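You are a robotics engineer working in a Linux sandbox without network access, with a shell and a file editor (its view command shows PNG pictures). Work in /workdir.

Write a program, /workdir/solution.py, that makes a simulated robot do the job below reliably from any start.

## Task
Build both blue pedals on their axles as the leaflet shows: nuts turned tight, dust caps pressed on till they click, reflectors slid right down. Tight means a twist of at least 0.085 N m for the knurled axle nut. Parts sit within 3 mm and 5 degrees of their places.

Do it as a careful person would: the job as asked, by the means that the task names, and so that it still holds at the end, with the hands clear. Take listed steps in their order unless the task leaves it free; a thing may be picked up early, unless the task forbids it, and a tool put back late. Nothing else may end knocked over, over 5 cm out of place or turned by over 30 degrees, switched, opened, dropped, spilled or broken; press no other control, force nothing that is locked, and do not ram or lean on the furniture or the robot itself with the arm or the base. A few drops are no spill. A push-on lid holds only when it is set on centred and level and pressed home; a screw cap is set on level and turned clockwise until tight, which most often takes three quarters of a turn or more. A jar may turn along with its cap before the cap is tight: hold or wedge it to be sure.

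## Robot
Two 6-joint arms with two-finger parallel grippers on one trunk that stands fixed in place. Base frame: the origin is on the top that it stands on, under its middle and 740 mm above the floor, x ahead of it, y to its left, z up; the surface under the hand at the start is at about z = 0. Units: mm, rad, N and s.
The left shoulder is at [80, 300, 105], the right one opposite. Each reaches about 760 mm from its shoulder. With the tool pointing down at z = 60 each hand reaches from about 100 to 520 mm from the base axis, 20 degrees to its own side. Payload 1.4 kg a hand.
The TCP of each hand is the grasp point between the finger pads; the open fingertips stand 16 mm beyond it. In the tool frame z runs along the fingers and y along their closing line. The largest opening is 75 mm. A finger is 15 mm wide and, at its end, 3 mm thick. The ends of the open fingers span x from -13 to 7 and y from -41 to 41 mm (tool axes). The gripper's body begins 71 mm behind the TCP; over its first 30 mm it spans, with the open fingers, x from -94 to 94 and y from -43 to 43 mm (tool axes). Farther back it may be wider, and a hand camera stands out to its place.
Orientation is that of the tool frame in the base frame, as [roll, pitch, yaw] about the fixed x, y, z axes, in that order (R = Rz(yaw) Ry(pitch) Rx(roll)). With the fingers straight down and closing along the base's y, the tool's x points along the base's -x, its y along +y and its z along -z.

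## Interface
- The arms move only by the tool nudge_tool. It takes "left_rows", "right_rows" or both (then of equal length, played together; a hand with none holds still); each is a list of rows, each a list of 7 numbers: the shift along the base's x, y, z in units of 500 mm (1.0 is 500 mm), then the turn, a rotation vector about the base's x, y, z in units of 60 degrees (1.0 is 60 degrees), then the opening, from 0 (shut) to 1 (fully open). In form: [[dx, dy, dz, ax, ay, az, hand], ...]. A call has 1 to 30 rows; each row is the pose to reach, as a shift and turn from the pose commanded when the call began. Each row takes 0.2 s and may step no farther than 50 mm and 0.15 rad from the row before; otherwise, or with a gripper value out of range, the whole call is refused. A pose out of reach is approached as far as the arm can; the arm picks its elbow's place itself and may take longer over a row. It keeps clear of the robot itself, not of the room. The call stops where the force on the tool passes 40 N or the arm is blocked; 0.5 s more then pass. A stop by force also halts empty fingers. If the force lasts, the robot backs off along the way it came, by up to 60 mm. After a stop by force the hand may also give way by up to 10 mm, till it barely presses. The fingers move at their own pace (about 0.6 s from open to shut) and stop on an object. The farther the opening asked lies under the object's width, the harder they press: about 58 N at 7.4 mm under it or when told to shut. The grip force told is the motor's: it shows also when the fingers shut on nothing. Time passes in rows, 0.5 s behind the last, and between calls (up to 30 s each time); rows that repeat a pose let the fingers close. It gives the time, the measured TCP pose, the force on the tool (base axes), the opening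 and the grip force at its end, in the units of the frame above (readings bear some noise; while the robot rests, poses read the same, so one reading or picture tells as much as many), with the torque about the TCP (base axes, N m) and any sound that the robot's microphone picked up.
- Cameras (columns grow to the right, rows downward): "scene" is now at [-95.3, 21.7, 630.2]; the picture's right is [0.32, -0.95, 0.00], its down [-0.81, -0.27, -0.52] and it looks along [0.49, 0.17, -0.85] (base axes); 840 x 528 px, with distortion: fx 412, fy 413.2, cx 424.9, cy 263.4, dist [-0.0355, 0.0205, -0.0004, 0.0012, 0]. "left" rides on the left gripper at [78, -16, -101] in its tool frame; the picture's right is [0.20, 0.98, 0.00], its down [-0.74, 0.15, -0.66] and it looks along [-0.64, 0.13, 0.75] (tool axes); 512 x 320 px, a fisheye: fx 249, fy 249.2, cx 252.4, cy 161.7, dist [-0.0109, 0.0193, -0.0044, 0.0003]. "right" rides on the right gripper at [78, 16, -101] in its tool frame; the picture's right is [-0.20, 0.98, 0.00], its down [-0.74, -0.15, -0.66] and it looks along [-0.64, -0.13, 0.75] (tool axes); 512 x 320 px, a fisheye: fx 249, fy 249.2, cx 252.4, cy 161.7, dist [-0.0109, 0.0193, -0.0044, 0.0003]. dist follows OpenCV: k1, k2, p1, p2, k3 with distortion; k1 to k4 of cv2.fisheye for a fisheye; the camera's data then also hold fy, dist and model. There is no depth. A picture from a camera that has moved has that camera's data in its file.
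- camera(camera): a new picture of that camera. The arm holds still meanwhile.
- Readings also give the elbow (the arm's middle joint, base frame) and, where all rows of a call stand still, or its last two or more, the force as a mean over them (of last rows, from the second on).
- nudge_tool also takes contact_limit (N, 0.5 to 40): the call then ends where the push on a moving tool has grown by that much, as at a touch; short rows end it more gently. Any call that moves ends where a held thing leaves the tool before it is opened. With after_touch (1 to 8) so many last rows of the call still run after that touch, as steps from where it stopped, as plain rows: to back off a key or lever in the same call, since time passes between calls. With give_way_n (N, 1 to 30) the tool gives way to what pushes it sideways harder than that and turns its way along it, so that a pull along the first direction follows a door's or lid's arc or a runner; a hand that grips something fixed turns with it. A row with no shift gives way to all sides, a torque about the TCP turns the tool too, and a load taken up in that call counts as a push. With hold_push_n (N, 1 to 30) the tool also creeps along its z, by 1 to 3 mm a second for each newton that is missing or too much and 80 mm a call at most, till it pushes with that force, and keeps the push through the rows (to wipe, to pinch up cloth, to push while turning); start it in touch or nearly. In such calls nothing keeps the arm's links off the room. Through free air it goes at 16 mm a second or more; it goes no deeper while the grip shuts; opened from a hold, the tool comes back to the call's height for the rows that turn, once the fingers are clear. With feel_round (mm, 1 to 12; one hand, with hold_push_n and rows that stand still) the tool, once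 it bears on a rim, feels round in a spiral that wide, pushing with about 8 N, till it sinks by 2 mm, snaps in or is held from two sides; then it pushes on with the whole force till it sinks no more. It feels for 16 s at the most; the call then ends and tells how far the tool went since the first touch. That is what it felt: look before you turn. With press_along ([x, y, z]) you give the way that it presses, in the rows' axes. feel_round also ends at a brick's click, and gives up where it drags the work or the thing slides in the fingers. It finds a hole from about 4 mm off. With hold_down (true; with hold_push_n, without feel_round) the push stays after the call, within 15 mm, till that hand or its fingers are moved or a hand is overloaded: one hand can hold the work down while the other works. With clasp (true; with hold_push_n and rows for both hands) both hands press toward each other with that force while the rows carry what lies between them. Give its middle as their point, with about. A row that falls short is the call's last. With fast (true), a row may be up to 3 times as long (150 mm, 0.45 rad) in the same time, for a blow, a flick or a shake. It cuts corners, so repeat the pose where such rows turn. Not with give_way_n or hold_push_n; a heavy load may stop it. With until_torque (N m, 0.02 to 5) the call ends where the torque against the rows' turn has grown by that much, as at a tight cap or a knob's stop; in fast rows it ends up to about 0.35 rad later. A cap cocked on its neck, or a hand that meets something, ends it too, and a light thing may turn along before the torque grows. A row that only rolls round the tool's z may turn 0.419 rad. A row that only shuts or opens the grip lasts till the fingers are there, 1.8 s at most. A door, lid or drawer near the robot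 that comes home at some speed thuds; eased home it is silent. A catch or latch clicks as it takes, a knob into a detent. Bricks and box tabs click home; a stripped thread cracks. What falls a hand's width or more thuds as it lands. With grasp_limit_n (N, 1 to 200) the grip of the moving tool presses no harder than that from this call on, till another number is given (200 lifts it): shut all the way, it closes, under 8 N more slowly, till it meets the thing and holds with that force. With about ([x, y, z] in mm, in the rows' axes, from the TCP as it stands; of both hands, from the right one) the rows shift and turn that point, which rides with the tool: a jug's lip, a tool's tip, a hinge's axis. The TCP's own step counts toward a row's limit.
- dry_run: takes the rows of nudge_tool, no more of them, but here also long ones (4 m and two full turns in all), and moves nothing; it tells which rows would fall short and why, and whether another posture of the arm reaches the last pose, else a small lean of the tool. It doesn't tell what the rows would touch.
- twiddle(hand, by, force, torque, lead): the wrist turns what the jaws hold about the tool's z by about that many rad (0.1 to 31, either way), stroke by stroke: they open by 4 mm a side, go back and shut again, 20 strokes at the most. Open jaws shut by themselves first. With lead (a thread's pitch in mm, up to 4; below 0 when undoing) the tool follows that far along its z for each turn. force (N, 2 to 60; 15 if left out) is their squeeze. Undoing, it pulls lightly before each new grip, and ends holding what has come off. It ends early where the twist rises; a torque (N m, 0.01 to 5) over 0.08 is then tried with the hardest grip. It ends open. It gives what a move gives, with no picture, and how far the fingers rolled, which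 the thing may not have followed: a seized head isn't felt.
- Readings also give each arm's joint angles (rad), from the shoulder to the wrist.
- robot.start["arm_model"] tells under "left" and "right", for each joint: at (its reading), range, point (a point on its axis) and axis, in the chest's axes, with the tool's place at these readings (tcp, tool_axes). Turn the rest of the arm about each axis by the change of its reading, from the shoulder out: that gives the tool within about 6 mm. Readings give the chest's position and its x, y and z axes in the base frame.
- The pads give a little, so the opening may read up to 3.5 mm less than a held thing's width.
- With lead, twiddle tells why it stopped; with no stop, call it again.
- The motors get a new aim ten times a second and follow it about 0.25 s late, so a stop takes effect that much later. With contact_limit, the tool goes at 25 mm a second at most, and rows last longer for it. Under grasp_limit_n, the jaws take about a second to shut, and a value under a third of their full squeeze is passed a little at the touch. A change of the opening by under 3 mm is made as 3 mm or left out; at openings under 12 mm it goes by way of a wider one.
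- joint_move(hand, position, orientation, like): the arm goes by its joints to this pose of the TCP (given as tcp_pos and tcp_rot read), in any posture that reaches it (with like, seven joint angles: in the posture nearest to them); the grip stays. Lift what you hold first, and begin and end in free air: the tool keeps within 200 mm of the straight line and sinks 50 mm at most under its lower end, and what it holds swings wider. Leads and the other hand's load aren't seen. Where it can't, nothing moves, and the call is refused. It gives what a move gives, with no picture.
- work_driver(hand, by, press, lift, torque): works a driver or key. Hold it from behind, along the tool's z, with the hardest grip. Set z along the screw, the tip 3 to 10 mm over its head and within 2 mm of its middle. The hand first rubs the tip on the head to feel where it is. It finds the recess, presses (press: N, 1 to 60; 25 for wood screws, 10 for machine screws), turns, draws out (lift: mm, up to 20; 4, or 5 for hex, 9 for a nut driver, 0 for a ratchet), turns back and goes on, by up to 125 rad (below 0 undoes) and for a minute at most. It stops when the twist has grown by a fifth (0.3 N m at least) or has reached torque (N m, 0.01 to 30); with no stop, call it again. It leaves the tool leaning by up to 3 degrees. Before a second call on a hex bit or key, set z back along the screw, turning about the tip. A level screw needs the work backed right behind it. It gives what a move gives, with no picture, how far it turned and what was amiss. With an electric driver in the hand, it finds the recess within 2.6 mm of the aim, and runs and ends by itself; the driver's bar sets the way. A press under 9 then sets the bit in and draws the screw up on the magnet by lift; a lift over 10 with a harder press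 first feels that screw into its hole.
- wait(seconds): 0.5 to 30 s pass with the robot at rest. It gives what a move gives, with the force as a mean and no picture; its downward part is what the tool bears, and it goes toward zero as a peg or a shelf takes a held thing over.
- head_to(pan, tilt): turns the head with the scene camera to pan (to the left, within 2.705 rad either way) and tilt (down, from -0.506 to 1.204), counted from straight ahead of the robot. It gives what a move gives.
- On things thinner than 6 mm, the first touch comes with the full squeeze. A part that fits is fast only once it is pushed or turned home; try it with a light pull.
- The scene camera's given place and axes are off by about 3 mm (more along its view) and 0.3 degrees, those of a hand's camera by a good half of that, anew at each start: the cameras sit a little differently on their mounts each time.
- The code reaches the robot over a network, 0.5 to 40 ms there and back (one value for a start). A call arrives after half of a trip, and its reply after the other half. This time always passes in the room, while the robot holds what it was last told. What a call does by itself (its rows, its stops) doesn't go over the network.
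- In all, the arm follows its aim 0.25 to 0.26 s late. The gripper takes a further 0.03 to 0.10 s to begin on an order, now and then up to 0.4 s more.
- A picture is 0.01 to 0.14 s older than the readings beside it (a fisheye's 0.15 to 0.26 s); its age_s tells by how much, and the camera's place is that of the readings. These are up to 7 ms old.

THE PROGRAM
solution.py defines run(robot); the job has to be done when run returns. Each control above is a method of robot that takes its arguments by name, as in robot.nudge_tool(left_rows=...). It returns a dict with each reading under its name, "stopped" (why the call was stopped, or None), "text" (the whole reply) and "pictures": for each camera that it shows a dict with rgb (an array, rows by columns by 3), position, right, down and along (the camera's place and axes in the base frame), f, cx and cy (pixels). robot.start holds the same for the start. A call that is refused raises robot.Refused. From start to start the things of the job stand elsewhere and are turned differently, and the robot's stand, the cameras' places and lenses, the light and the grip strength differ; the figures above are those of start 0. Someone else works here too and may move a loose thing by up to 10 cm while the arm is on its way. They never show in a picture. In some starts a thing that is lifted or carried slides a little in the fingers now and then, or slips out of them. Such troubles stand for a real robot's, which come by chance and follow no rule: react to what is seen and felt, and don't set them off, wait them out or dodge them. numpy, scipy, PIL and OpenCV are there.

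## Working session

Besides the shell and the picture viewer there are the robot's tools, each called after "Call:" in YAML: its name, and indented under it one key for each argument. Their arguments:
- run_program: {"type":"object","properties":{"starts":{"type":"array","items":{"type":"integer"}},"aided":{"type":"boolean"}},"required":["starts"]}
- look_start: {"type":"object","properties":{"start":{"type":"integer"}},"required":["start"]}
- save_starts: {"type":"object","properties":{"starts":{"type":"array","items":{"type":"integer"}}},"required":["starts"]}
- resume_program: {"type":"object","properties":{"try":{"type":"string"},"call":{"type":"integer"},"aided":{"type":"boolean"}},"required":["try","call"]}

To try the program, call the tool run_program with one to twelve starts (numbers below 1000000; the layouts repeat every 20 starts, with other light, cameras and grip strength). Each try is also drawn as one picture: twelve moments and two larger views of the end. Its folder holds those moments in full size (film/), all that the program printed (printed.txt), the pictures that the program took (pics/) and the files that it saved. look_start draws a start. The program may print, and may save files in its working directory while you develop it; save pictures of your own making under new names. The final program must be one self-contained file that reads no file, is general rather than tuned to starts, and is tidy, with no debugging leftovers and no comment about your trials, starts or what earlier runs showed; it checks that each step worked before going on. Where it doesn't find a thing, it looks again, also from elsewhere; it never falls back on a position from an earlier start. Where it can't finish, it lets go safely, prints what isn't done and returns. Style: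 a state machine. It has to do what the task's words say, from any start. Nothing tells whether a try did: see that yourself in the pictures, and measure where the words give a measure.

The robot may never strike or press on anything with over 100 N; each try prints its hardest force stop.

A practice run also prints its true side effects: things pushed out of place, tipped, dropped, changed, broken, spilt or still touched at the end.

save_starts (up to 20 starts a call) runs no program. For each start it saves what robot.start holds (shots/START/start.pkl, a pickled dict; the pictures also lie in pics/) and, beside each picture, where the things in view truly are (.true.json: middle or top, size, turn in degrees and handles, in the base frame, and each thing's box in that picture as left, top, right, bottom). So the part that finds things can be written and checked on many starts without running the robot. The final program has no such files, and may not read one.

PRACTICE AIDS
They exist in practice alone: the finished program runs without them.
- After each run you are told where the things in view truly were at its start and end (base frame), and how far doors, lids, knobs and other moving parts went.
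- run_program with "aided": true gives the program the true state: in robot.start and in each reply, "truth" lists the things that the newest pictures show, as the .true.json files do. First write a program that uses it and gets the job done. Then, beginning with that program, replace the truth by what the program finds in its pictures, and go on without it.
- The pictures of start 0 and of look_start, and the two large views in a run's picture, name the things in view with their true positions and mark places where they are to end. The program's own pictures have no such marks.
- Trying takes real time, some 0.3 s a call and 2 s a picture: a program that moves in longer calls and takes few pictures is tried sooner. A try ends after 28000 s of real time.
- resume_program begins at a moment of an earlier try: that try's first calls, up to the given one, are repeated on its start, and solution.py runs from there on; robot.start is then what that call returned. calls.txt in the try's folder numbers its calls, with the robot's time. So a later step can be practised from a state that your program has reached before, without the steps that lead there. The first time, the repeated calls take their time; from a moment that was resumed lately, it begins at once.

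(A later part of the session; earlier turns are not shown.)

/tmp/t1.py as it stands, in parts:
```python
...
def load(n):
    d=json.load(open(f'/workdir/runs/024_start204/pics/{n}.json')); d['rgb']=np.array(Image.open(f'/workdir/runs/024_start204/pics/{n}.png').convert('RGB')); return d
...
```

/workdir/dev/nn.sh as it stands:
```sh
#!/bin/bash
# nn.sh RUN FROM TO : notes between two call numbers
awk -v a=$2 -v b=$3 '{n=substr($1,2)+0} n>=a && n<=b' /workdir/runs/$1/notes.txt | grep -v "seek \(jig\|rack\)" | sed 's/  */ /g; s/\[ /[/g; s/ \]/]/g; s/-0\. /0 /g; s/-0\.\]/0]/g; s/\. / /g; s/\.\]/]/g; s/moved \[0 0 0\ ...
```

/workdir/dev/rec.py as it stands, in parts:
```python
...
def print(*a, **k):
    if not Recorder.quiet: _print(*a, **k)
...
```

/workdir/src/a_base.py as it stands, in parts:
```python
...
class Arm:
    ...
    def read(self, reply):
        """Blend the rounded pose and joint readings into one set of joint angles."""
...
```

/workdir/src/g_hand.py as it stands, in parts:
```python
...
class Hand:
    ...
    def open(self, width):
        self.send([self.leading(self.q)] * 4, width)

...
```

Call:
run_program:
  starts: [212,213,214,215,216,217,218,219,220,221,222,223]

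```text
start 212: the program ran to its end; ended at 1659 s after 1012 calls; force stops 0; side effects: none; picture: runs/030_start212/film.png
truly, at the start (base frame, mm): large red bearing middle [260.0, 170.0, 17.0], turned -90.0 degrees; pedal body middle [127.0, 172.0, 39.0], turned -119.0 degrees; small green bearing middle [260.0, 225.0, 17.0], turned -90.0 degrees; pedal reflector middle [260.0, 114.0, 37.0], turned -90.0 degrees; pedal reflector middle [260.0, 78.0, 37.0], turned -90.0 degrees; large red bearing middle [260.0, -50.0, 17.0], turned -90.0 degrees; pedal body middle [466.0, 31.0, 39.0], turned 162.0 degrees; small green bearing middle [260.0, -105.0, 17.0], turned -90.0 degrees; pedal reflector middle [260.0, 42.0, 37.0], turned -90.0 degrees; pedal reflector middle [260.0, 6.0, 37.0], turned -90.0 degrees; knurled axle nut middle [359.0, 291.0, 6.0], turned -92.0 degrees; pedal dust cap middle [315.0, 203.0, 11.0], turned 121.0 degrees; knurled axle nut middle [405.0, -98.0, 6.0], turned -23.0 degrees; pedal dust cap middle [404.0, -164.0, 11.0], turned -7.0 degrees; arbor spacer middle [425.0, -300.0, 6.0], turned -90.0 degrees; arbor spacer middle [315.0, -400.0, 77.0], turned -90.0 degrees
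truly, at the end (base frame, mm): pedal body middle [385.0, 130.0, 76.0], turned -91.0 degrees; pedal reflector middle [385.0, 27.0, 81.0], turned -89.0 degrees; pedal reflector middle [385.0, 167.0, 81.0], turned -92.0 degrees; pedal body middle [385.0, -10.0, 76.0], turned 90.0 degrees; pedal reflector middle [384.0, 94.0, 81.0], turned -91.0 degrees; pedal reflector middle [385.0, -47.0, 81.0], turned -90.0 degrees; pedal dust cap middle [385.0, 130.0, 126.0], turned 121.0 degrees; pedal dust cap middle [385.0, -10.0, 126.0], turned 22.0 degrees; arbor spacer middle [315.0, -400.0, 77.0], turned -90.0 degrees; steel wire wheel middle [315.0, -400.0, 65.0], turned -90.0 degrees; folded grey shorts middle [356.0, 510.0, 24.0], turned -89.0 degrees; stripping disc middle [425.0, -380.0, 7.0], turned -90.0 degrees; brass wheel middle [275.0, -280.0, 6.0], turned -90.0 degrees; arbor flange middle [425.0, -460.0, 5.0], turned -90.0 degrees; folded grey shorts middle [362.0, 516.0, 8.0], turned -91.0 degrees; arbor spacer middle [425.0, -300.0, 6.0], turned -90.0 degrees
Both pedals are built.
real 1911 s, cpu 101 s

start 213: the program ran to its end; ended at 1922 s after 1390 calls; force stops 0; side effects: none; picture: runs/030_start213/film.png
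truly, at the start (base frame, mm): large red bearing middle [227.0, 192.0, 17.0], turned -92.0 degrees; pedal body middle [468.0, 137.0, 39.0], turned -134.0 degrees; small green bearing middle [230.0, 247.0, 17.0], turned -92.0 degrees; pedal reflector middle [225.0, 136.0, 37.0], turned -92.0 degrees; pedal reflector middle [224.0, 100.0, 37.0], turned -92.0 degrees; large red bearing middle [218.0, -28.0, 17.0], turned -92.0 degrees; pedal body middle [215.0, -200.0, 39.0], turned -18.0 degrees; small green bearing middle [216.0, -83.0, 17.0], turned -92.0 degrees; pedal reflector middle [222.0, 64.0, 37.0], turned -92.0 degrees; pedal reflector middle [221.0, 28.0, 37.0], turned -92.0 degrees; knurled axle nut middle [381.0, 286.0, 6.0], turned -91.0 degrees; pedal dust cap middle [287.0, 267.0, 11.0], turned -89.0 degrees; knurled axle nut middle [313.0, -79.0, 6.0], turned 21.0 degrees; pedal dust cap middle [423.0, -121.0, 11.0], turned 45.0 degrees; arbor spacer middle [425.0, -300.0, 6.0], turned -90.0 degrees; arbor spacer middle [315.0, -400.0, 77.0], turned -90.0 degrees
truly, at the end (base frame, mm): pedal body middle [385.0, 130.0, 76.0], turned -92.0 degrees; pedal reflector middle [386.0, 27.0, 81.0], turned -91.0 degrees; pedal reflector middle [383.0, 93.0, 81.0], turned -93.0 degrees; pedal body middle [385.0, -10.0, 76.0], turned 89.0 degrees; pedal reflector middle [385.0, 167.0, 81.0], turned -92.0 degrees; pedal reflector middle [385.0, -47.0, 81.0], turned -91.0 degrees; pedal dust cap middle [385.0, 130.0, 126.0], turned -105.0 degrees; pedal dust cap middle [385.0, -10.0, 126.0], turned 59.0 degrees; arbor spacer middle [315.0, -400.0, 77.0], turned -90.0 degrees; steel wire wheel middle [315.0, -400.0, 65.0], turned -90.0 degrees; folded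 grey shorts middle [356.0, 510.0, 24.0], turned -89.0 degrees; stripping disc middle [425.0, -380.0, 7.0], turned -90.0 degrees; brass wheel middle [275.0, -280.0, 6.0], turned -90.0 degrees; arbor flange middle [425.0, -460.0, 5.0], turned -90.0 degrees; folded grey shorts middle [362.0, 516.0, 8.0], turned -91.0 degrees; arbor spacer middle [425.0, -300.0, 6.0], turned -90.0 degrees
grasp: stopped in row 7 (right hand): the held thing left the tool; the commanded pose is now the measured one
Both pedals are built.
real 2209 s, cpu 111 s

start 214: the program ran to its end; ended at 1790 s after 1418 calls; force stops 0; side effects: none; picture: runs/030_start214/film.png
truly, at the start (base frame, mm): large red bearing middle [180.0, 77.0, 17.0], turned -88.0 degrees; pedal body middle [319.0, 189.0, 39.0], turned -108.0 degrees; small green bearing middle [178.0, 131.0, 17.0], turned -88.0 degrees; pedal reflector middle [182.0, 21.0, 37.0], turned -88.0 degrees; pedal reflector middle [183.0, -15.0, 37.0], turned -88.0 degrees; large red bearing middle [188.0, -143.0, 17.0], turned -88.0 degrees; pedal body middle [406.0, -76.0, 39.0], turned -82.0 degrees; small green bearing middle [190.0, -198.0, 17.0], turned -88.0 degrees; pedal reflector middle [185.0, -51.0, 37.0], turned -88.0 degrees; pedal reflector middle [186.0, -87.0, 37.0], turned -88.0 degrees; knurled axle nut middle [255.0, 43.0, 6.0], turned 69.0 degrees; pedal dust cap middle [407.0, 222.0, 11.0], turned 159.0 degrees; knurled axle nut middle [251.0, -12.0, 6.0], turned 57.0 degrees; pedal dust cap middle [264.0, -183.0, 11.0], turned 179.0 degrees; arbor spacer middle [375.0, -350.0, 6.0], turned -90.0 degrees; stripping disc middle [375.0, -430.0, 7.0], turned -90.0 degrees
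truly, at the end (base frame, mm): pedal body middle [335.0, 80.0, 76.0], turned -92.0 degrees; pedal reflector middle [333.0, 43.0, 81.0], turned -91.0 degrees; pedal reflector middle [335.0, -97.0, 81.0], turned -92.0 degrees; pedal body middle [335.0, -60.0, 76.0], turned -92.0 degrees; pedal reflector middle [336.0, 116.0, 81.0], turned -93.0 degrees; pedal reflector middle [337.0, -23.0, 81.0], turned -92.0 degrees; pedal dust cap middle [335.0, 80.0, 126.0], turned 128.0 degrees; pedal dust cap middle [335.0, -60.0, 126.0], turned -167.0 degrees; arbor spacer middle [265.0, -450.0, 77.0], turned -90.0 degrees; steel wire wheel middle [265.0, -450.0, 65.0], turned -90.0 degrees; folded grey shorts middle [306.0, 460.0, 24.0], turned -89.0 degrees; stripping disc middle [375.0, -430.0, 7.0], turned -90.0 degrees; arbor spacer middle [375.0, -350.0, 6.0], turned -90.0 degrees; folded grey shorts middle [312.0, 466.0, 8.0], turned -91.0 degrees; brass wheel middle [225.0, -330.0, 6.0], turned -90.0 degrees; arbor flange middle [375.0, -510.0, 5.0], turned -90.0 degrees
Both pedals are built.
real 2081 s, cpu 100 s

start 215: the program ran to its end; ended at 1930 s after 945 calls; force stops 0; side effects: none; picture: runs/030_start215/film.png
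truly, at the start (base frame, mm): large red bearing middle [260.0, 166.0, 17.0], turned -80.0 degrees; pedal body middle [449.0, 174.0, 39.0], turned 131.0 degrees; small green bearing middle [250.0, 221.0, 17.0], turned -80.0 degrees; pedal reflector middle [270.0, 111.0, 37.0], turned -80.0 degrees; pedal reflector middle [277.0, 76.0, 37.0], turned -80.0 degrees; large red bearing middle [299.0, -50.0, 17.0], turned -80.0 degrees; pedal body middle [421.0, -171.0, 39.0], turned -149.0 degrees; small green bearing middle [309.0, -104.0, 17.0], turned -80.0 degrees; pedal reflector middle [283.0, 40.0, 37.0], turned -80.0 degrees; pedal reflector middle [289.0, 5.0, 37.0], turned -80.0 degrees; knurled axle nut middle [380.0, 232.0, 6.0], turned -64.0 degrees; pedal dust cap middle [366.0, 298.0, 11.0], turned -72.0 degrees; knurled axle nut middle [481.0, -50.0, 6.0], turned 120.0 degrees; pedal dust cap middle [229.0, -208.0, 11.0], turned 51.0 degrees; arbor spacer middle [425.0, -300.0, 6.0], turned -90.0 degrees; arbor spacer middle [315.0, -400.0, 77.0], turned -90.0 degrees
truly, at the end (base frame, mm): pedal body middle [385.0, 130.0, 76.0], turned 89.0 degrees; pedal reflector middle [384.0, 27.0, 81.0], turned -90.0 degrees; pedal reflector middle [384.0, 93.0, 81.0], turned -92.0 degrees; pedal body middle [385.0, -10.0, 76.0], turned -89.0 degrees; pedal reflector middle [385.0, 167.0, 81.0], turned -91.0 degrees; pedal reflector middle [385.0, -47.0, 81.0], turned -91.0 degrees; pedal dust cap middle [385.0, 130.0, 126.0], turned -102.0 degrees; pedal dust cap middle [385.0, -10.0, 126.0], turned 97.0 degrees; arbor spacer middle [315.0, -400.0, 77.0], turned -90.0 degrees; steel wire wheel middle [315.0, -400.0, 65.0], turned -90.0 degrees; stripping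 disc middle [425.0, -380.0, 7.0], turned -90.0 degrees; folded grey shorts middle [356.0, 510.0, 24.0], turned -89.0 degrees; brass wheel middle [275.0, -280.0, 6.0], turned -90.0 degrees; arbor flange middle [425.0, -460.0, 5.0], turned -90.0 degrees; arbor spacer middle [425.0, -300.0, 6.0], turned -90.0 degrees; folded grey shorts middle [362.0, 516.0, 8.0], turned -91.0 degrees
grasp: stopped in row 8 (right hand): the held thing left the tool; the commanded pose is now the measured one
Both pedals are built.
real 2176 s, cpu 110 s

start 216: the program ran to its end; ended at 2011 s after 1208 calls; force stops 0; side effects: none; picture: runs/030_start216/film.png
truly, at the start (base frame, mm): large red bearing middle [260.0, 170.0, 17.0], turned -90.0 degrees; pedal body middle [133.0, 144.0, 39.0], turned -169.0 degrees; small green bearing middle [260.0, 225.0, 17.0], turned -90.0 degrees; pedal reflector middle [260.0, 114.0, 37.0], turned -90.0 degrees; pedal reflector middle [260.0, 78.0, 37.0], turned -90.0 degrees; large red bearing middle [260.0, -50.0, 17.0], turned -90.0 degrees; pedal body middle [428.0, -224.0, 39.0], turned 102.0 degrees; small green bearing middle [260.0, -105.0, 17.0], turned -90.0 degrees; pedal reflector middle [260.0, 42.0, 37.0], turned -90.0 degrees; pedal reflector middle [260.0, 6.0, 37.0], turned -90.0 degrees; knurled axle nut middle [315.0, 56.0, 6.0], turned -22.0 degrees; pedal dust cap middle [285.0, 308.0, 11.0], turned -76.0 degrees; knurled axle nut middle [321.0, -87.0, 6.0], turned -145.0 degrees; pedal dust cap middle [336.0, -139.0, 11.0], turned -24.0 degrees; arbor spacer middle [425.0, -300.0, 6.0], turned -90.0 degrees; arbor spacer middle [315.0, -400.0, 77.0], turned -90.0 degrees
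truly, at the end (base frame, mm): pedal body middle [385.0, 130.0, 76.0], turned -92.0 degrees; pedal reflector middle [385.0, 28.0, 81.0], turned -91.0 degrees; pedal reflector middle [383.0, 93.0, 81.0], turned -93.0 degrees; pedal body middle [385.0, -10.0, 76.0], turned 89.0 degrees; pedal reflector middle [386.0, 167.0, 81.0], turned -92.0 degrees; pedal reflector middle [384.0, -47.0, 81.0], turned -93.0 degrees; pedal dust cap middle [385.0, 130.0, 126.0], turned -121.0 degrees; pedal dust cap middle [385.0, -10.0, 126.0], turned -9.0 degrees; arbor spacer middle [315.0, -400.0, 77.0], turned -90.0 degrees; steel wire wheel middle [315.0, -400.0, 65.0], turned -90.0 degrees; folded grey shorts middle [356.0, 510.0, 24.0], turned -89.0 degrees; brass wheel middle [275.0, -280.0, 6.0], turned -90.0 degrees; stripping disc middle [425.0, -380.0, 7.0], turned -90.0 degrees; folded grey shorts middle [362.0, 516.0, 8.0], turned -91.0 degrees; arbor flange middle [425.0, -460.0, 5.0], turned -90.0 degrees; arbor spacer middle [425.0, -300.0, 6.0], turned -90.0 degrees
check: the cap is not seen in its seat
Both pedals are built.
real 2325 s, cpu 107 s

start 217: the program ran to its end; ended at 1908 s after 982 calls; force stops 0; side effects: none; picture: runs/030_start217/film.png
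truly, at the start (base frame, mm): large red bearing middle [260.0, 120.0, 17.0], turned -90.0 degrees; pedal body middle [165.0, 90.0, 39.0], turned -87.0 degrees; small green bearing middle [260.0, 175.0, 17.0], turned -90.0 degrees; pedal reflector middle [260.0, 64.0, 37.0], turned -90.0 degrees; pedal reflector middle [260.0, 28.0, 37.0], turned -90.0 degrees; large red bearing middle [260.0, -100.0, 17.0], turned -90.0 degrees; pedal body middle [464.0, -37.0, 39.0], turned 104.0 degrees; small green bearing middle [260.0, -155.0, 17.0], turned -90.0 degrees; pedal reflector middle [260.0, -8.0, 37.0], turned -90.0 degrees; pedal reflector middle [260.0, -44.0, 37.0], turned -90.0 degrees; knurled axle nut middle [339.0, 264.0, 6.0], turned -30.0 degrees; pedal dust cap middle [394.0, 206.0, 11.0], turned -125.0 degrees; knurled axle nut middle [341.0, -142.0, 6.0], turned -59.0 degrees; pedal dust cap middle [473.0, -261.0, 11.0], turned 126.0 degrees; arbor spacer middle [425.0, -350.0, 6.0], turned -90.0 degrees; brass wheel middle [275.0, -330.0, 6.0], turned -90.0 degrees
truly, at the end (base frame, mm): pedal body middle [385.0, 80.0, 76.0], turned -92.0 degrees; pedal reflector middle [384.0, 43.0, 81.0], turned -92.0 degrees; pedal reflector middle [385.0, 118.0, 81.0], turned -92.0 degrees; pedal body middle [385.0, -60.0, 76.0], turned 89.0 degrees; pedal reflector middle [385.0, -23.0, 81.0], turned -91.0 degrees; pedal reflector middle [384.0, -97.0, 81.0], turned -90.0 degrees; pedal dust cap middle [385.0, 80.0, 126.0], turned -140.0 degrees; pedal dust cap middle [385.0, -60.0, 126.0], turned 126.0 degrees; arbor spacer middle [315.0, -450.0, 77.0], turned -90.0 degrees; steel wire wheel middle [315.0, -450.0, 65.0], turned -90.0 degrees; folded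 grey shorts middle [356.0, 460.0, 24.0], turned -89.0 degrees; brass wheel middle [275.0, -330.0, 6.0], turned -90.0 degrees; folded grey shorts middle [362.0, 466.0, 8.0], turned -91.0 degrees; stripping disc middle [425.0, -430.0, 7.0], turned -90.0 degrees; arbor spacer middle [425.0, -350.0, 6.0], turned -90.0 degrees; arbor flange middle [425.0, -510.0, 5.0], turned -90.0 degrees
Both pedals are built.
real 2209 s, cpu 101 s

start 218: the program ran to its end; ended at 2009 s after 1079 calls; force stops 0; side effects: none; picture: runs/030_start218/film.png
truly, at the start (base frame, mm): large red bearing middle [281.0, 136.0, 17.0], turned -96.0 degrees; pedal body middle [456.0, 119.0, 39.0], turned -128.0 degrees; small green bearing middle [286.0, 190.0, 17.0], turned -96.0 degrees; pedal reflector middle [275.0, 80.0, 37.0], turned -96.0 degrees; pedal reflector middle [271.0, 44.0, 37.0], turned -96.0 degrees; large red bearing middle [258.0, -83.0, 17.0], turned -96.0 degrees; pedal body middle [132.0, 74.0, 39.0], turned -20.0 degrees; small green bearing middle [252.0, -138.0, 17.0], turned -96.0 degrees; pedal reflector middle [267.0, 8.0, 37.0], turned -96.0 degrees; pedal reflector middle [264.0, -28.0, 37.0], turned -96.0 degrees; knurled axle nut middle [341.0, 252.0, 6.0], turned -172.0 degrees; pedal dust cap middle [400.0, 264.0, 11.0], turned -92.0 degrees; knurled axle nut middle [398.0, -131.0, 6.0], turned 56.0 degrees; pedal dust cap middle [414.0, -213.0, 11.0], turned 14.0 degrees; arbor spacer middle [425.0, -300.0, 6.0], turned -90.0 degrees; arbor spacer middle [315.0, -400.0, 77.0], turned -90.0 degrees
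truly, at the end (base frame, mm): pedal body middle [385.0, 130.0, 76.0], turned -91.0 degrees; pedal reflector middle [384.0, 93.0, 81.0], turned -91.0 degrees; pedal reflector middle [385.0, 167.0, 81.0], turned -91.0 degrees; pedal body middle [385.0, -10.0, 76.0], turned -91.0 degrees; pedal reflector middle [385.0, 27.0, 81.0], turned -91.0 degrees; pedal reflector middle [385.0, -47.0, 81.0], turned -90.0 degrees; pedal dust cap middle [385.0, 130.0, 126.0], turned -121.0 degrees; pedal dust cap middle [385.0, -10.0, 126.0], turned 44.0 degrees; arbor spacer middle [315.0, -400.0, 77.0], turned -90.0 degrees; steel wire wheel middle [315.0, -400.0, 65.0], turned -90.0 degrees; brass wheel middle [275.0, -280.0, 6.0], turned -90.0 degrees; stripping disc middle [425.0, -380.0, 7.0], turned -90.0 degrees; folded grey shorts middle [356.0, 510.0, 24.0], turned -89.0 degrees; arbor flange middle [425.0, -460.0, 5.0], turned -90.0 degrees; arbor spacer middle [425.0, -300.0, 6.0], turned -90.0 degrees; folded grey shorts middle [362.0, 516.0, 8.0], turned -91.0 degrees
Both pedals are built.
real 2290 s, cpu 109 s

start 219: the program ran to its end; ended at 1961 s after 1187 calls; force stops 0; side effects: none; picture: runs/030_start219/film.png
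truly, at the start (base frame, mm): large red bearing middle [246.0, 214.0, 17.0], turned -87.0 degrees; pedal body middle [452.0, 145.0, 39.0], turned -87.0 degrees; small green bearing middle [243.0, 269.0, 17.0], turned -87.0 degrees; pedal reflector middle [250.0, 158.0, 37.0], turned -87.0 degrees; pedal reflector middle [252.0, 122.0, 37.0], turned -87.0 degrees; large red bearing middle [259.0, -6.0, 17.0], turned -87.0 degrees; pedal body middle [180.0, -127.0, 39.0], turned -81.0 degrees; small green bearing middle [262.0, -61.0, 17.0], turned -87.0 degrees; pedal reflector middle [254.0, 86.0, 37.0], turned -87.0 degrees; pedal reflector middle [256.0, 50.0, 37.0], turned -87.0 degrees; knurled axle nut middle [320.0, 101.0, 6.0], turned 83.0 degrees; pedal dust cap middle [408.0, 273.0, 11.0], turned 64.0 degrees; knurled axle nut middle [307.0, 45.0, 6.0], turned 104.0 degrees; pedal dust cap middle [413.0, -211.0, 11.0], turned -154.0 degrees; arbor spacer middle [425.0, -300.0, 6.0], turned -90.0 degrees; arbor spacer middle [315.0, -400.0, 77.0], turned -90.0 degrees
truly, at the end (base frame, mm): pedal body middle [385.0, 130.0, 76.0], turned -91.0 degrees; pedal reflector middle [384.0, 93.0, 81.0], turned -91.0 degrees; pedal reflector middle [386.0, 168.0, 81.0], turned -91.0 degrees; pedal body middle [385.0, -10.0, 76.0], turned -91.0 degrees; pedal reflector middle [386.0, 27.0, 81.0], turned -91.0 degrees; pedal reflector middle [384.0, -47.0, 81.0], turned -91.0 degrees; pedal dust cap middle [385.0, 130.0, 126.0], turned 48.0 degrees; pedal dust cap middle [385.0, -10.0, 126.0], turned -123.0 degrees; arbor spacer middle [315.0, -400.0, 77.0], turned -90.0 degrees; steel wire wheel middle [315.0, -400.0, 65.0], turned -90.0 degrees; folded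 grey shorts middle [356.0, 510.0, 24.0], turned -89.0 degrees; stripping disc middle [425.0, -380.0, 7.0], turned -90.0 degrees; brass wheel middle [275.0, -280.0, 6.0], turned -90.0 degrees; folded grey shorts middle [362.0, 516.0, 8.0], turned -91.0 degrees; arbor flange middle [425.0, -460.0, 5.0], turned -90.0 degrees; arbor spacer middle [425.0, -300.0, 6.0], turned -90.0 degrees
approach: the nut is not where it was
Both pedals are built.
real 2260 s, cpu 106 s

start 220: the program ran to its end; ended at 1776 s after 1091 calls; force stops 0; side effects: none; picture: runs/030_start220/film.png
truly, at the start (base frame, mm): large red bearing middle [256.0, 127.0, 17.0], turned -90.0 degrees; pedal body middle [165.0, 217.0, 39.0], turned 153.0 degrees; small green bearing middle [256.0, 182.0, 17.0], turned -90.0 degrees; pedal reflector middle [255.0, 71.0, 37.0], turned -90.0 degrees; pedal reflector middle [255.0, 35.0, 37.0], turned -90.0 degrees; large red bearing middle [254.0, -93.0, 17.0], turned -90.0 degrees; pedal body middle [258.0, -205.0, 39.0], turned 177.0 degrees; small green bearing middle [253.0, -148.0, 17.0], turned -90.0 degrees; pedal reflector middle [255.0, -1.0, 37.0], turned -90.0 degrees; pedal reflector middle [254.0, -37.0, 37.0], turned -90.0 degrees; knurled axle nut middle [448.0, 201.0, 6.0], turned 96.0 degrees; pedal dust cap middle [286.0, 262.0, 11.0], turned 53.0 degrees; knurled axle nut middle [427.0, -150.0, 6.0], turned 131.0 degrees; pedal dust cap middle [476.0, -131.0, 11.0], turned 128.0 degrees; arbor spacer middle [425.0, -300.0, 6.0], turned -90.0 degrees; arbor spacer middle [315.0, -400.0, 77.0], turned -90.0 degrees
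truly, at the end (base frame, mm): pedal body middle [385.0, -10.0, 76.0], turned 89.0 degrees; pedal reflector middle [385.0, 93.0, 81.0], turned -92.0 degrees; pedal reflector middle [384.0, 167.0, 81.0], turned -90.0 degrees; pedal body middle [385.0, 130.0, 76.0], turned -90.0 degrees; pedal reflector middle [385.0, 28.0, 81.0], turned -90.0 degrees; pedal reflector middle [384.0, -46.0, 81.0], turned -91.0 degrees; pedal dust cap middle [385.0, 130.0, 126.0], turned 24.0 degrees; pedal dust cap middle [385.0, -10.0, 126.0], turned 143.0 degrees; arbor spacer middle [315.0, -400.0, 77.0], turned -90.0 degrees; steel wire wheel middle [315.0, -400.0, 65.0], turned -90.0 degrees; stripping disc middle [425.0, -380.0, 7.0], turned -90.0 degrees; folded grey shorts middle [356.0, 510.0, 24.0], turned -89.0 degrees; brass wheel middle [275.0, -280.0, 6.0], turned -90.0 degrees; arbor flange middle [425.0, -460.0, 5.0], turned -90.0 degrees; arbor spacer middle [425.0, -300.0, 6.0], turned -90.0 degrees; folded grey shorts middle [362.0, 516.0, 8.0], turned -91.0 degrees
Both pedals are built.
real 2000 s, cpu 103 s

start 221: the program ran to its end; ended at 1870 s after 980 calls; force stops 0; side effects: none; picture: runs/030_start221/film.png
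truly, at the start (base frame, mm): large red bearing middle [271.0, 241.0, 17.0], turned -84.0 degrees; pedal body middle [163.0, 111.0, 39.0], turned 89.0 degrees; small green bearing middle [265.0, 296.0, 17.0], turned -84.0 degrees; pedal reflector middle [277.0, 185.0, 37.0], turned -84.0 degrees; pedal reflector middle [280.0, 150.0, 37.0], turned -84.0 degrees; large red bearing middle [294.0, 22.0, 17.0], turned -84.0 degrees; pedal body middle [438.0, -101.0, 39.0], turned -144.0 degrees; small green bearing middle [300.0, -32.0, 17.0], turned -84.0 degrees; pedal reflector middle [284.0, 114.0, 37.0], turned -84.0 degrees; pedal reflector middle [288.0, 78.0, 37.0], turned -84.0 degrees; knurled axle nut middle [451.0, 222.0, 6.0], turned -172.0 degrees; pedal dust cap middle [542.0, 293.0, 11.0], turned 55.0 degrees; knurled axle nut middle [312.0, -100.0, 6.0], turned 65.0 degrees; pedal dust cap middle [255.0, -91.0, 11.0], turned 18.0 degrees; arbor spacer middle [425.0, -300.0, 6.0], turned -90.0 degrees; arbor spacer middle [315.0, -400.0, 77.0], turned -90.0 degrees
truly, at the end (base frame, mm): pedal body middle [385.0, 130.0, 76.0], turned 89.0 degrees; pedal reflector middle [384.0, 93.0, 81.0], turned -91.0 degrees; pedal reflector middle [385.0, 168.0, 81.0], turned -92.0 degrees; pedal body middle [385.0, -10.0, 76.0], turned -92.0 degrees; pedal reflector middle [386.0, 27.0, 81.0], turned -92.0 degrees; pedal reflector middle [384.0, -47.0, 81.0], turned -91.0 degrees; pedal dust cap middle [385.0, 130.0, 126.0], turned 23.0 degrees; pedal dust cap middle [385.0, -10.0, 126.0], turned 18.0 degrees; arbor spacer middle [315.0, -400.0, 77.0], turned -90.0 degrees; steel wire wheel middle [315.0, -400.0, 65.0], turned -90.0 degrees; stripping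 disc middle [425.0, -380.0, 7.0], turned -90.0 degrees; folded grey shorts middle [356.0, 510.0, 24.0], turned -89.0 degrees; brass wheel middle [275.0, -280.0, 6.0], turned -90.0 degrees; arbor flange middle [425.0, -460.0, 5.0], turned -90.0 degrees; arbor spacer middle [425.0, -300.0, 6.0], turned -90.0 degrees; folded grey shorts middle [362.0, 516.0, 8.0], turned -91.0 degrees
Both pedals are built.
real 2120 s, cpu 102 s

start 222: the program ran to its end; ended at 1632 s after 1181 calls; force stops 0; side effects: none; picture: runs/030_start222/film.png
truly, at the start (base frame, mm): large red bearing middle [220.0, 19.0, 17.0], turned -89.0 degrees; pedal body middle [402.0, 55.0, 39.0], turned -89.0 degrees; small green bearing middle [219.0, 74.0, 17.0], turned -89.0 degrees; pedal reflector middle [220.0, -37.0, 37.0], turned -89.0 degrees; pedal reflector middle [221.0, -73.0, 37.0], turned -89.0 degrees; large red bearing middle [222.0, -201.0, 17.0], turned -89.0 degrees; pedal body middle [275.0, -112.0, 39.0], turned -89.0 degrees; small green bearing middle [222.0, -256.0, 17.0], turned -89.0 degrees; pedal reflector middle [221.0, -109.0, 37.0], turned -89.0 degrees; pedal reflector middle [221.0, -145.0, 37.0], turned -89.0 degrees; knurled axle nut middle [401.0, 133.0, 6.0], turned -113.0 degrees; pedal dust cap middle [218.0, 201.0, 11.0], turned -8.0 degrees; knurled axle nut middle [402.0, -73.0, 6.0], turned 93.0 degrees; pedal dust cap middle [426.0, -179.0, 11.0], turned 125.0 degrees; arbor spacer middle [375.0, -400.0, 6.0], turned -90.0 degrees; folded grey shorts middle [306.0, 410.0, 24.0], turned -89.0 degrees
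truly, at the end (base frame, mm): pedal body middle [335.0, 30.0, 76.0], turned -89.0 degrees; pedal reflector middle [334.0, 67.0, 81.0], turned -89.0 degrees; pedal reflector middle [334.0, -147.0, 81.0], turned -91.0 degrees; pedal body middle [335.0, -110.0, 76.0], turned -91.0 degrees; pedal reflector middle [335.0, -7.0, 81.0], turned -89.0 degrees; pedal reflector middle [336.0, -73.0, 81.0], turned -91.0 degrees; pedal dust cap middle [335.0, 30.0, 126.0], turned -51.0 degrees; pedal dust cap middle [335.0, -110.0, 126.0], turned 140.0 degrees; arbor spacer middle [265.0, -500.0, 77.0], turned -90.0 degrees; steel wire wheel middle [265.0, -500.0, 65.0], turned -90.0 degrees; folded grey shorts middle [306.0, 410.0, 24.0], turned -89.0 degrees; folded grey shorts middle [312.0, 416.0, 8.0], turned -91.0 degrees; arbor spacer middle [375.0, -400.0, 6.0], turned -90.0 degrees; brass wheel middle [225.0, -380.0, 6.0], turned -90.0 degrees; stripping disc middle [375.0, -480.0, 7.0], turned -90.0 degrees; arbor flange middle [375.0, -560.0, 5.0], turned -90.0 degrees
Both pedals are built.
real 1875 s, cpu 100 s

start 223: the program ran to its end; ended at 1851 s after 1299 calls; force stops 0; side effects: none; picture: runs/030_start223/film.png
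truly, at the start (base frame, mm): large red bearing middle [238.0, 171.0, 17.0], turned -96.0 degrees; pedal body middle [417.0, 227.0, 39.0], turned 175.0 degrees; small green bearing middle [243.0, 226.0, 17.0], turned -96.0 degrees; pedal reflector middle [232.0, 116.0, 37.0], turned -96.0 degrees; pedal reflector middle [228.0, 80.0, 37.0], turned -96.0 degrees; large red bearing middle [215.0, -48.0, 17.0], turned -96.0 degrees; pedal body middle [394.0, -179.0, 39.0], turned -5.0 degrees; small green bearing middle [209.0, -102.0, 17.0], turned -96.0 degrees; pedal reflector middle [224.0, 44.0, 37.0], turned -96.0 degrees; pedal reflector middle [221.0, 8.0, 37.0], turned -96.0 degrees; knurled axle nut middle [317.0, 46.0, 6.0], turned -163.0 degrees; pedal dust cap middle [318.0, 266.0, 11.0], turned 82.0 degrees; knurled axle nut middle [443.0, -134.0, 6.0], turned 12.0 degrees; pedal dust cap middle [278.0, -174.0, 11.0], turned -47.0 degrees; arbor spacer middle [425.0, -300.0, 6.0], turned -90.0 degrees; arbor spacer middle [315.0, -400.0, 77.0], turned -90.0 degrees
truly, at the end (base frame, mm): pedal body middle [385.0, 130.0, 76.0], turned 89.0 degrees; pedal reflector middle [386.0, 27.0, 81.0], turned -91.0 degrees; pedal reflector middle [385.0, 93.0, 81.0], turned -91.0 degrees; pedal body middle [385.0, -10.0, 76.0], turned 89.0 degrees; pedal reflector middle [385.0, -47.0, 81.0], turned -91.0 degrees; pedal reflector middle [385.0, 167.0, 81.0], turned -88.0 degrees; pedal dust cap middle [385.0, 130.0, 126.0], turned 52.0 degrees; pedal dust cap middle [385.0, -10.0, 126.0], turned -31.0 degrees; arbor spacer middle [315.0, -400.0, 77.0], turned -90.0 degrees; steel wire wheel middle [315.0, -400.0, 65.0], turned -90.0 degrees; folded grey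 shorts middle [356.0, 510.0, 24.0], turned -89.0 degrees; stripping disc middle [425.0, -380.0, 7.0], turned -90.0 degrees; brass wheel middle [275.0, -280.0, 6.0], turned -90.0 degrees; arbor flange middle [425.0, -460.0, 5.0], turned -90.0 degrees; folded grey shorts middle [362.0, 516.0, 8.0], turned -91.0 degrees; arbor spacer middle [425.0, -300.0, 6.0], turned -90.0 degrees
Both pedals are built.
real 2234 s, cpu 105 s
```

```bash
cd /workdir && cat > dev/twist.py <<'EOF'
import pickle,sys,glob,numpy as np
for d in sorted(glob.glob('/workdir/runs/%s_start*'%sys.argv[1])):
    L=pickle.load(open(d+'/log.pkl','rb')); N=open(d+'/notes.txt').read().split('\n')
    marks=[(int(l.split()[0][1:]),l) for l in N if '==' in l]
    for i,(n,l) in enumerate(marks):
        if 'tighten' in l:
            side=l.split()[4]; out=[]; cur=[]; pre=[]
            for name,k,rep in L[n+1:marks[i+1][0]+1]:
                if name!='nudge_tool' or side+'_rows' not in k: continue
                if k[side+'_rows'][-1][6]==0: cur.append((rep[side+'_ft_torque'][2], round(rep[side+'_gripper_force'])))
                elif cur: out.append(cur[1:]); cur=[]
                elif not out: pre.append(rep[side+'_ft_torque'][2])
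            if not out: print(d[-3:],'no strokes'); continue
            idle=np.reshape(pre[-10:-1],(3,3))[:,1:].max(1).mean(); v=np.array([max(c[0][0],c[1][0])-idle for c in out if len(c)>1]); a,b=map(float,l.split()[9:11])
            print(d[-3:],side[0],'n %d turns<=%.1f'%(len(v),len(v)*(a-b)/360),'free max %.2f'%v[:-3].max(),'last',v[-4:].round(2),out[-1][0][1])
    print('    clicks',sum('snap' in str(r.get('heard')) or 'click' in str(r.get('heard')) for _,_,r in L),{str(r.get('heard')) for _,_,r in L}-{'None'}) if len(sys.argv)>2 else None
EOF
python3 dev/twist.py 030; grep -h '!!' runs/030_start*/notes.txt | sed 's/#[0-9]* *//' | cut -c1-90 | sort | uniq -c; n=$(grep 'not seen in its' runs/030_start216/notes.txt | head -1 | sed 's/#\([0-9]*\).*/\1/'); dev/nn.sh 030_start216 $((n-14)) $((n+30)) 150 | sed 's/ F \[.*\] w/ w/' | head -40
```

```text
212 l n 20 turns<=6.7 free max 0.05 last [0.04 0.07 0.2  0.24] 40
212 r n 19 turns<=6.3 free max 0.03 last [-0.01  0.01  0.18  0.23] 40
213 l n 21 turns<=7.0 free max 0.07 last [0.02 0.04 0.24 0.24] 40
213 r n 19 turns<=6.3 free max 0.06 last [0.05 0.08 0.25 0.26] 39
214 l n 23 turns<=7.7 free max 0.06 last [0.06 0.11 0.22 0.28] 43
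214 r n 21 turns<=7.0 free max 0.04 last [0.03 0.05 0.15 0.23] 42
215 l n 21 turns<=7.0 free max 0.06 last [0.02 0.04 0.29 0.32] 39
215 r n 20 turns<=6.7 free max 0.06 last [0.02 0.05 0.21 0.24] 40
216 l n 22 turns<=7.3 free max 0.03 last [0.03 0.05 0.12 0.24] 40
216 r n 19 turns<=6.3 free max 0.05 last [0.04 0.04 0.15 0.25] 41
217 l n 21 turns<=7.0 free max 0.06 last [0.04 0.09 0.28 0.28] 40
217 r n 21 turns<=7.0 free max 0.08 last [0.08 0.03 0.32 0.32] 42
218 l n 22 turns<=7.3 free max 0.07 last [0.01 0.05 0.19 0.25] 41
218 r n 22 turns<=7.0 free max 0.07 last [0.01 0.04 0.14 0.35] 43
219 l n 21 turns<=7.0 free max 0.05 last [0.01 0.   0.28 0.26] 39
219 r n 21 turns<=7.0 free max 0.04 last [-0.    0.04  0.3   0.34] 49
220 l n 21 turns<=7.0 free max 0.06 last [0.06 0.09 0.29 0.27] 41
220 r n 21 turns<=7.0 free max 0.05 last [0.01 0.08 0.2  0.16] 35
221 l n 19 turns<=6.3 free max 0.06 last [0.02 0.04 0.22 0.21] 36
221 r n 19 turns<=6.3 free max 0.05 last [0.05 0.02 0.25 0.27] 35
222 l n 19 turns<=6.3 free max 0.06 last [0.02 0.02 0.18 0.3 ] 36
222 r n 23 turns<=7.7 free max 0.06 last [0.04 0.11 0.22 0.25] 38
223 r n 21 turns<=7.0 free max 0.07 last [0.01 0.01 0.22 0.17] 44
223 l n 21 turns<=7.0 free max 0.05 last [-0.01  0.03  0.19  0.23] 43
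      1 !! None stopped in row 7 (right hand): the held thing left the tool; the commanded pose is
      1 !! None stopped in row 8 (right hand): the held thing left the tool; the commanded pose is
     24 !! snap None
#1046 seek cap seen 0.46/0.50 at [384.8 -9 136.8] 
#1046 == insert 
#1047 glide to z 146.1 miss [-1.2 -0.4 5.2] w 25.6
#1048 glide to z 140.1 miss [0.1 0.4 1.4] w 25.6
#1049 glide to z 138.6 miss [-0.6 -0.1 6.3] w 25.6
#1050 glide to z 132.6 miss [0.4 0.5 5.4] w 25.6
#1050 == press_home 
#1051 press 6 [384.6 -9.3 113] F [-5.3, -4.9, 6.0]
#1052 press 10 [384.5 -9.5 112] F [-2.3, -0.7, 11.5]
#1053 !! snap None
#1053 press 14 [384 -10 110.2] F [-2.1, -2.6, 16.2]
#1054 press 18 [382.9 -10.9 108.2] F [-1.6, -1.2, 21.4]
#1056 == release 
#1056 open [-0.08, 0.08, 0.01] grip 58.2 25.6
#1058 == check 
#1059 seek cap UNSEEN 0.36/0.40 at [384.7 -9.4 115] 
#1059 XX Trouble('the cap is not seen in its seat')
#1059 == recover 
#1059 open None grip 0.1 40.6
#1061 == survey 
#1062 short [0.7 6.5 11.6 -7.5 -1.1 23.2] [-1 -1 1 1 1 0]
#1065 == search 
#1067 seek cap seen 0.54/0.56 at [384.7 -9.2 115.8] moved [-0.1 0.2 0.8] [0 -0.1 0] 
#1073 == approach reflector left cost 1.9 lean 12 -90 -90 from [260 43 5]
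#1076 seek reflector seen 0.75/0.77 at [260 43 5] 
#1080 seek reflector seen 0.71/0.74 at [260 43 5] 
#1080 == grasp 
#1081 glide to z 52.1 miss [0.1 0.9 0.1] w 20.8
#1083 take reflector 0.44 at [260 42.7 5] moved [0 -0.4 0] w 6.1 57.5 
#1085 seek reflector seen 0.69/0.69 at [259.6 42.9 40.1] 
#1085 == bring 
#1087 seek reflector seen 0.69/0.68 at [386.9 166.3 119.6] 
#1087 == align 
```

```bash
cd /workdir && for s in 213 215; do n=$(grep 'XX' runs/030_start$s/notes.txt | head -1 | sed 's/#\([0-9]*\).*/\1/'); dev/nn.sh 030_start$s $((n-3)) $((n+12)) 130 | sed 's/ F \[.*\] w/ w/' | grep -v "seek \(cap\|nut\)"; done
```

```text
#410 glide to z 83.8 miss [0.6 -0.1 0.6] w 40.7
#412 take body 0.75 at [215.9 -204.4 0.2] moved [0.2 -0.5 0.2] w 25.8 57.1 
#413 !! None stopped in row 7 (right hand): the held thing left the tool; the commanded pose is now the measured one
#413 XX Trouble('stopped in row 7 (right hand): the held thing left the tool; the commanded pose is now the measured one')
#413 == recover 
#413 open [-0.03, 0.02, 0.03] grip 35.6 0.0
#417 == survey 
#156 glide to z 83.9 miss [1.1 0.1 1.4] w 40.7
#158 take body 0.77 at [426.4 -170 0.3] moved [-0.2 -0.2 0.3] w 26.3 54.1 
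#159 !! None stopped in row 8 (right hand): the held thing left the tool; the commanded pose is now the measured one
#159 XX Trouble('stopped in row 8 (right hand): the held thing left the tool; the commanded pose is now the measured one')
#159 == recover 
#159 open [0.0, -0.02, 0.01] grip 34.0 0.0
#163 == survey 
#167 == approach body right cost 2.0 lean 30 120 -60 from [423.6 -167.7 0]
#169 seek body seen 0.79/0.80 at [423.6 -167.7 0] moved [-0.1 0 0] [0 0 -0.4] 
```

```bash
cd /workdir && cat > dev/matches.py <<'EOF'
import glob,re,collections,sys,numpy as np
D=collections.defaultdict(list)
for f in [f for r in sys.argv[1:] for f in glob.glob('/workdir/runs/%s_*/notes.txt'%r)]:
    st=None
    for l in open(f):
        w=l.split()
        if len(w)>2 and w[1]=='==': st=w[2]
        elif len(w)>4 and w[1]=='seek': D[st,w[2]].append((max(map(float,w[4].split('/'))),f.split('/')[-2].replace('_start',':')+w[0]))
for k,v in sorted(D.items()):
    if k[0] in('approach','check','tighten','survey'):
        v.sort(); print(k,len(v),'median %.2f p5 %.2f'%(v[len(v)//2][0],v[len(v)//20][0]),' '.join('%.2f(%s)'%x for x in v[:4]))
EOF
python3 dev/matches.py 021 023 030
```

```text
('approach', 'body') 154 median 0.77 p5 0.72 0.66(030:219#265) 0.68(030:219#263) 0.70(023:152#382) 0.71(023:149#277)
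('approach', 'cap') 166 median 0.93 p5 0.62 0.01(021:117#784) 0.01(021:123#1026) 0.01(023:144#1622) 0.02(023:154#1360)
('approach', 'green') 167 median 0.87 p5 0.77 0.14(023:157#669) 0.73(030:215#272) 0.77(021:112#491) 0.77(021:113#635)
('approach', 'nut') 157 median 0.81 p5 0.68 0.07(030:219#780) 0.42(021:131#923) 0.63(030:219#793) 0.65(021:123#804)
('approach', 'red') 162 median 0.87 p5 0.76 0.70(021:131#254) 0.71(023:149#143) 0.72(021:131#250) 0.72(023:149#245)
('approach', 'reflector') 298 median 0.77 p5 0.55 0.41(021:113#1113) 0.41(021:114#1317) 0.42(021:115#928) 0.45(021:113#1185)
('check', 'body') 75 median 0.78 p5 0.68 0.64(021:123#368) 0.64(023:149#352) 0.65(030:223#348) 0.68(023:152#411)
('check', 'cap') 81 median 0.58 p5 0.48 0.40(030:216#1059) 0.44(023:156#1336) 0.46(023:155#1016) 0.48(021:114#1159)
('check', 'green') 82 median 0.81 p5 0.76 0.74(023:145#677) 0.74(030:217#366) 0.76(021:114#568) 0.76(023:145#743)
('check', 'nut') 75 median 0.83 p5 0.74 0.59(023:149#891) 0.66(030:219#816) 0.71(023:157#862) 0.74(021:114#968)
('check', 'red') 81 median 0.85 p5 0.76 0.73(023:149#239) 0.74(023:149#170) 0.74(023:159#299) 0.74(030:218#85)
('check', 'reflector') 159 median 0.76 p5 0.60 0.50(021:117#959) 0.55(021:131#1417) 0.57(021:112#1068) 0.57(021:113#1356)
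('survey', 'cap') 22 median 0.87 p5 0.02 0.01(023:154#1366) 0.02(021:117#790) 0.02(023:144#1628) 0.05(021:123#1032)
('survey', 'green') 1 median 0.09 p5 0.09 0.09(023:157#675)
('survey', 'jig') 16 median 0.75 p5 0.66 0.66(030:215#167) 0.67(023:157#675) 0.68(021:131#630) 0.68(030:213#422)
('survey', 'nut') 15 median 0.90 p5 0.02 0.02(030:219#787) 0.84(023:157#675) 0.87(021:131#630) 0.89(030:215#167)
('survey', 'rack') 16 median 0.89 p5 0.82 0.82(021:131#630) 0.82(023:154#1366) 0.84(021:131#929) 0.86(021:119#330)
('tighten', 'nut') 730 median 0.66 p5 0.55 0.45(030:214#1073) 0.46(023:160#902) 0.49(021:126#475) 0.49(023:154#1211)
```

```bash
cd /workdir && export OMP_NUM_THREADS=1 OPENBLAS_NUM_THREADS=1 && cat dev/snap.py | head -40; ls snaps | head -60 | tr '\n' ' '; cat src/b_picture.py | sed -n 1,75p
```

```text
"""snap.py RUN...: replays runs with their own program; saves the world just before each seek, and the grip by geometry"""
import sys,pickle,os,numpy as np
class End(BaseException): pass
def dump(run):
    g={}; exec(compile(open(f'/workdir/runs/{run}/solution.py').read(),'solution.py','exec'),g); g['print']=lambda *a,**k:None
    os.environ['N']=run.split('start')[1]
    out=[]; grip={}; state=['']
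    class Replay:
        Refused=ValueError
        def __init__(s): s.log=pickle.load(open(f'/workdir/runs/{run}/log.pkl','rb')); s.start=s.log[0][2]; s.i=0
        def seen(s,*a): pass
        def __getattr__(s,n):
            def f(**k):
                s.i+=1
                if s.i>=len(s.log) or s.log[s.i][0]!=n: raise End()
                return s.log[s.i][2]
            return f
    r=Replay(); W=g['World']; seek=W.seek; take=g['Hand'].take; note=g['note']
    def mynote(*a):
        if a[0]=='==': state[0]=a[1]
    g['note']=mynote
    def mytake(h,t,*a):
        take(h,t,*a); grip[t]=(r.i,h.own.copy())
    def myseek(w,pic,t,*a,**k):
        ix=lambda o: ('T',w.things.index(o)) if isinstance(o,g['Thing']) and o in w.things else None if isinstance(o,g['Thing']) else o
        if t in w.things: out.append(dict(call=r.i,state=state[0],x=w.x.copy(),cov=w.covariance.copy(),blocks={ix(k):v for k,v in w.blocks.items()},things=[(u.kind,u.base if ix(u.carrier) or u.carrier is None else w.pose(u.carrier)@u.base,ix(u.carrier)) for u in w.things],
            arms={s:(a.q.copy(),a.play.copy(),a.width) for s,a in w.arms.items()},colours=dict(w.table_colours),name=pic.name,data=r.log[r.i][2]['pictures'][pic.name],truth=r.log[r.i][2].get('truth',[]),
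            t=w.things.index(t),grip=grip.get(t) if isinstance(t.carrier,str) else None,clutter=np.float16(w.clutter) if pic.name=='scene' else 0))
        return seek(w,pic,t,*a,**k)
    W.seek=myseek; g['Hand'].take=mytake
    try: g['run'](r)
    except End: pass
    os.makedirs('/workdir/snaps',exist_ok=True); pickle.dump((r.start,out),open(f'/workdir/snaps/{run}.pkl','wb')); print(run,len(out),'of',r.i,len(r.log))
for run in sys.argv[1:]: dump(run)
017_start0.pkl 017_start1.pkl 019_start60.pkl 019_start61.pkl 019_start62.pkl 019_start80.pkl 020_start100.j 020_start101.j 020_start102.j 020_start103.j 020_start104.j 020_start105.j 020_start106.j 020_start106.pkl 020_start107.j 020_start108.j 020_start109.j 020_start110.j 020_start111.j 021_start112.j 021_start113.j 021_start114.j 021_start115.j 021_start116.j 021_start117.j 021_start118.j 021_start119.j 021_start122.j 021_start123.j 021_start126.j 021_start131.j 022_start140.j 022_start141.j 022_start143.j 022_start143.pkl 022_start144.j 022_start147.j 022_start149.j R027_start174.pkl R029_start177.pkl R029_start182.pkl R029_start187.pkl R029_start189.pkl T026_start161.pkl T026_start162.pkl T026_start166.pkl T026_start167.pkl T026_start168.pkl T026_start169.pkl 

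# ---------------------------------------------------------------- pictures

class Picture:
    """One camera picture: its lens, and colour channels scaled by the colour of the table."""

    TABLE = np.array([150.0, 120.0, 90.0])
    CHANNELS = {"light": (0.35, 0.45, 0.2), "dark": (-0.2, -0.25, -0.12), "wood": (1.0, 0.0, -0.5),
                "blue": (-0.6, 0.0, 0.6), "steel": (-0.66, 0.0, 1.1), "orange": (0.9, -1.2, 0.0),
                "red": (0.5, -1.0, 0.5), "green": (-0.5, 1.0, -0.5)}

    def __init__(self, name, data):
        self.name = name
        self.rgb = np.asarray(data["rgb"], np.float32)
        self.size = np.array(self.rgb.shape[1::-1])
        self.focal = np.array([data["f"], data.get("fy", data["f"])], float)
        self.centre = np.array([data["cx"], data["cy"]], float)
        self.dist = np.r_[np.array(data.get("dist", []), float), np.zeros(5)]
        self.fisheye = data.get("model") == "fisheye"
        axes = np.array([data["right"], data["down"], data["along"]], float).T
        self.told = frame(data["position"], Rotation.from_matrix(axes).as_matrix())
        self.planes = {}

    def distort(self, flat):
        k, (x, y), r2 = self.dist, flat.T, (flat ** 2).sum(1)
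        if self.fisheye:
            return flat * (1 + r2 * (k[0] + r2 * (k[1] + r2 * (k[2] + r2 * k[3]))))[:, None]
        skew = np.c_[2 * k[2] * x * y + k[3] * (r2 + 2 * x * x), k[2] * (r2 + 2 * y * y) + 2 * k[3] * x * y]
        return flat * (1 + r2 * (k[0] + r2 * (k[1] + r2 * k[4])))[:, None] + skew

    def pixels(self, points):
        """Pixels of points in the camera's axes."""
        if self.fisheye:
            radius = np.hypot(points[:, 0], points[:, 1]) + 1e-9
            flat = points[:, :2] * (np.minimum(np.arctan2(radius, points[:, 2]), 1.5) / radius)[:, None]
        else:
            flat = np.clip(points[:, :2] / np.maximum(points[:, 2:], 1e-3), -2, 2)
        return self.distort(flat) * self.focal + self.centre

    def rays(self, pixels):
        """Unit rays, in the camera's axes, through pixels."""
        seen = (np.asarray(pixels, float) - self.centre) / self.focal
        flat = seen.copy()
        for _ in range(4):
            flat += seen - self.distort(flat)
        if self.fisheye:
            angle = np.linalg.norm(flat, axis=1)
            return np.c_[flat * np.sinc(angle / np.pi)[:, None], np.cos(angle)]
        return unit(np.c_[flat, np.ones(len(flat))])

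    def shows(self, pixels, margin=5):
        inside = ((pixels > margin) & (pixels < self.size - 1 - margin)).all(1)
        if self.fisheye:
            inside &= np.linalg.norm((pixels - self.centre) / self.focal, axis=1) < 1.0
        return inside

    def balance(self, table_colour):
        self.rgb = self.rgb * (self.TABLE / np.maximum(table_colour, 10)).astype(np.float32)

    def plane(self, channel, blur=0.0):
        if (channel, blur) not in self.planes:
            plane = self.rgb @ np.float32(self.CHANNELS[channel])
            self.planes[channel, blur] = cv2.GaussianBlur(plane, (0, 0), blur) if blur else plane
        return self.planes[channel, blur]


def sampled(image, pixels):
    """Values of an image at a two-dimensional array of pixels."""
    return cv2.remap(image, pixels.astype(np.float32), None, cv2.INTER_LINEAR, borderMode=cv2.BORDER_REPLICATE)


# ---------------------------------------------------------------- shapes

SPACING = 2.0
```

```bash
cd /workdir && export OMP_NUM_THREADS=1 OPENBLAS_NUM_THREADS=1 && df -h /workdir | tail -1; (timeout 560 python3 dev/snap.py 030_start216 030_start214 030_start213 030_start215 & timeout 560 python3 dev/snap.py 030_start217 030_start219 030_start222 030_start223; wait)
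```

```text
/dev/vda        252G  6.4G   75G   8% /
030_start217 120 of 982 983
030_start219 129 of 1187 1188
030_start222 116 of 1181 1182
030_start223 120 of 1299 1300
030_start216 125 of 1208 1209
030_start214 117 of 1418 1419
030_start213 132 of 1390 1391
030_start215 134 of 945 946
```

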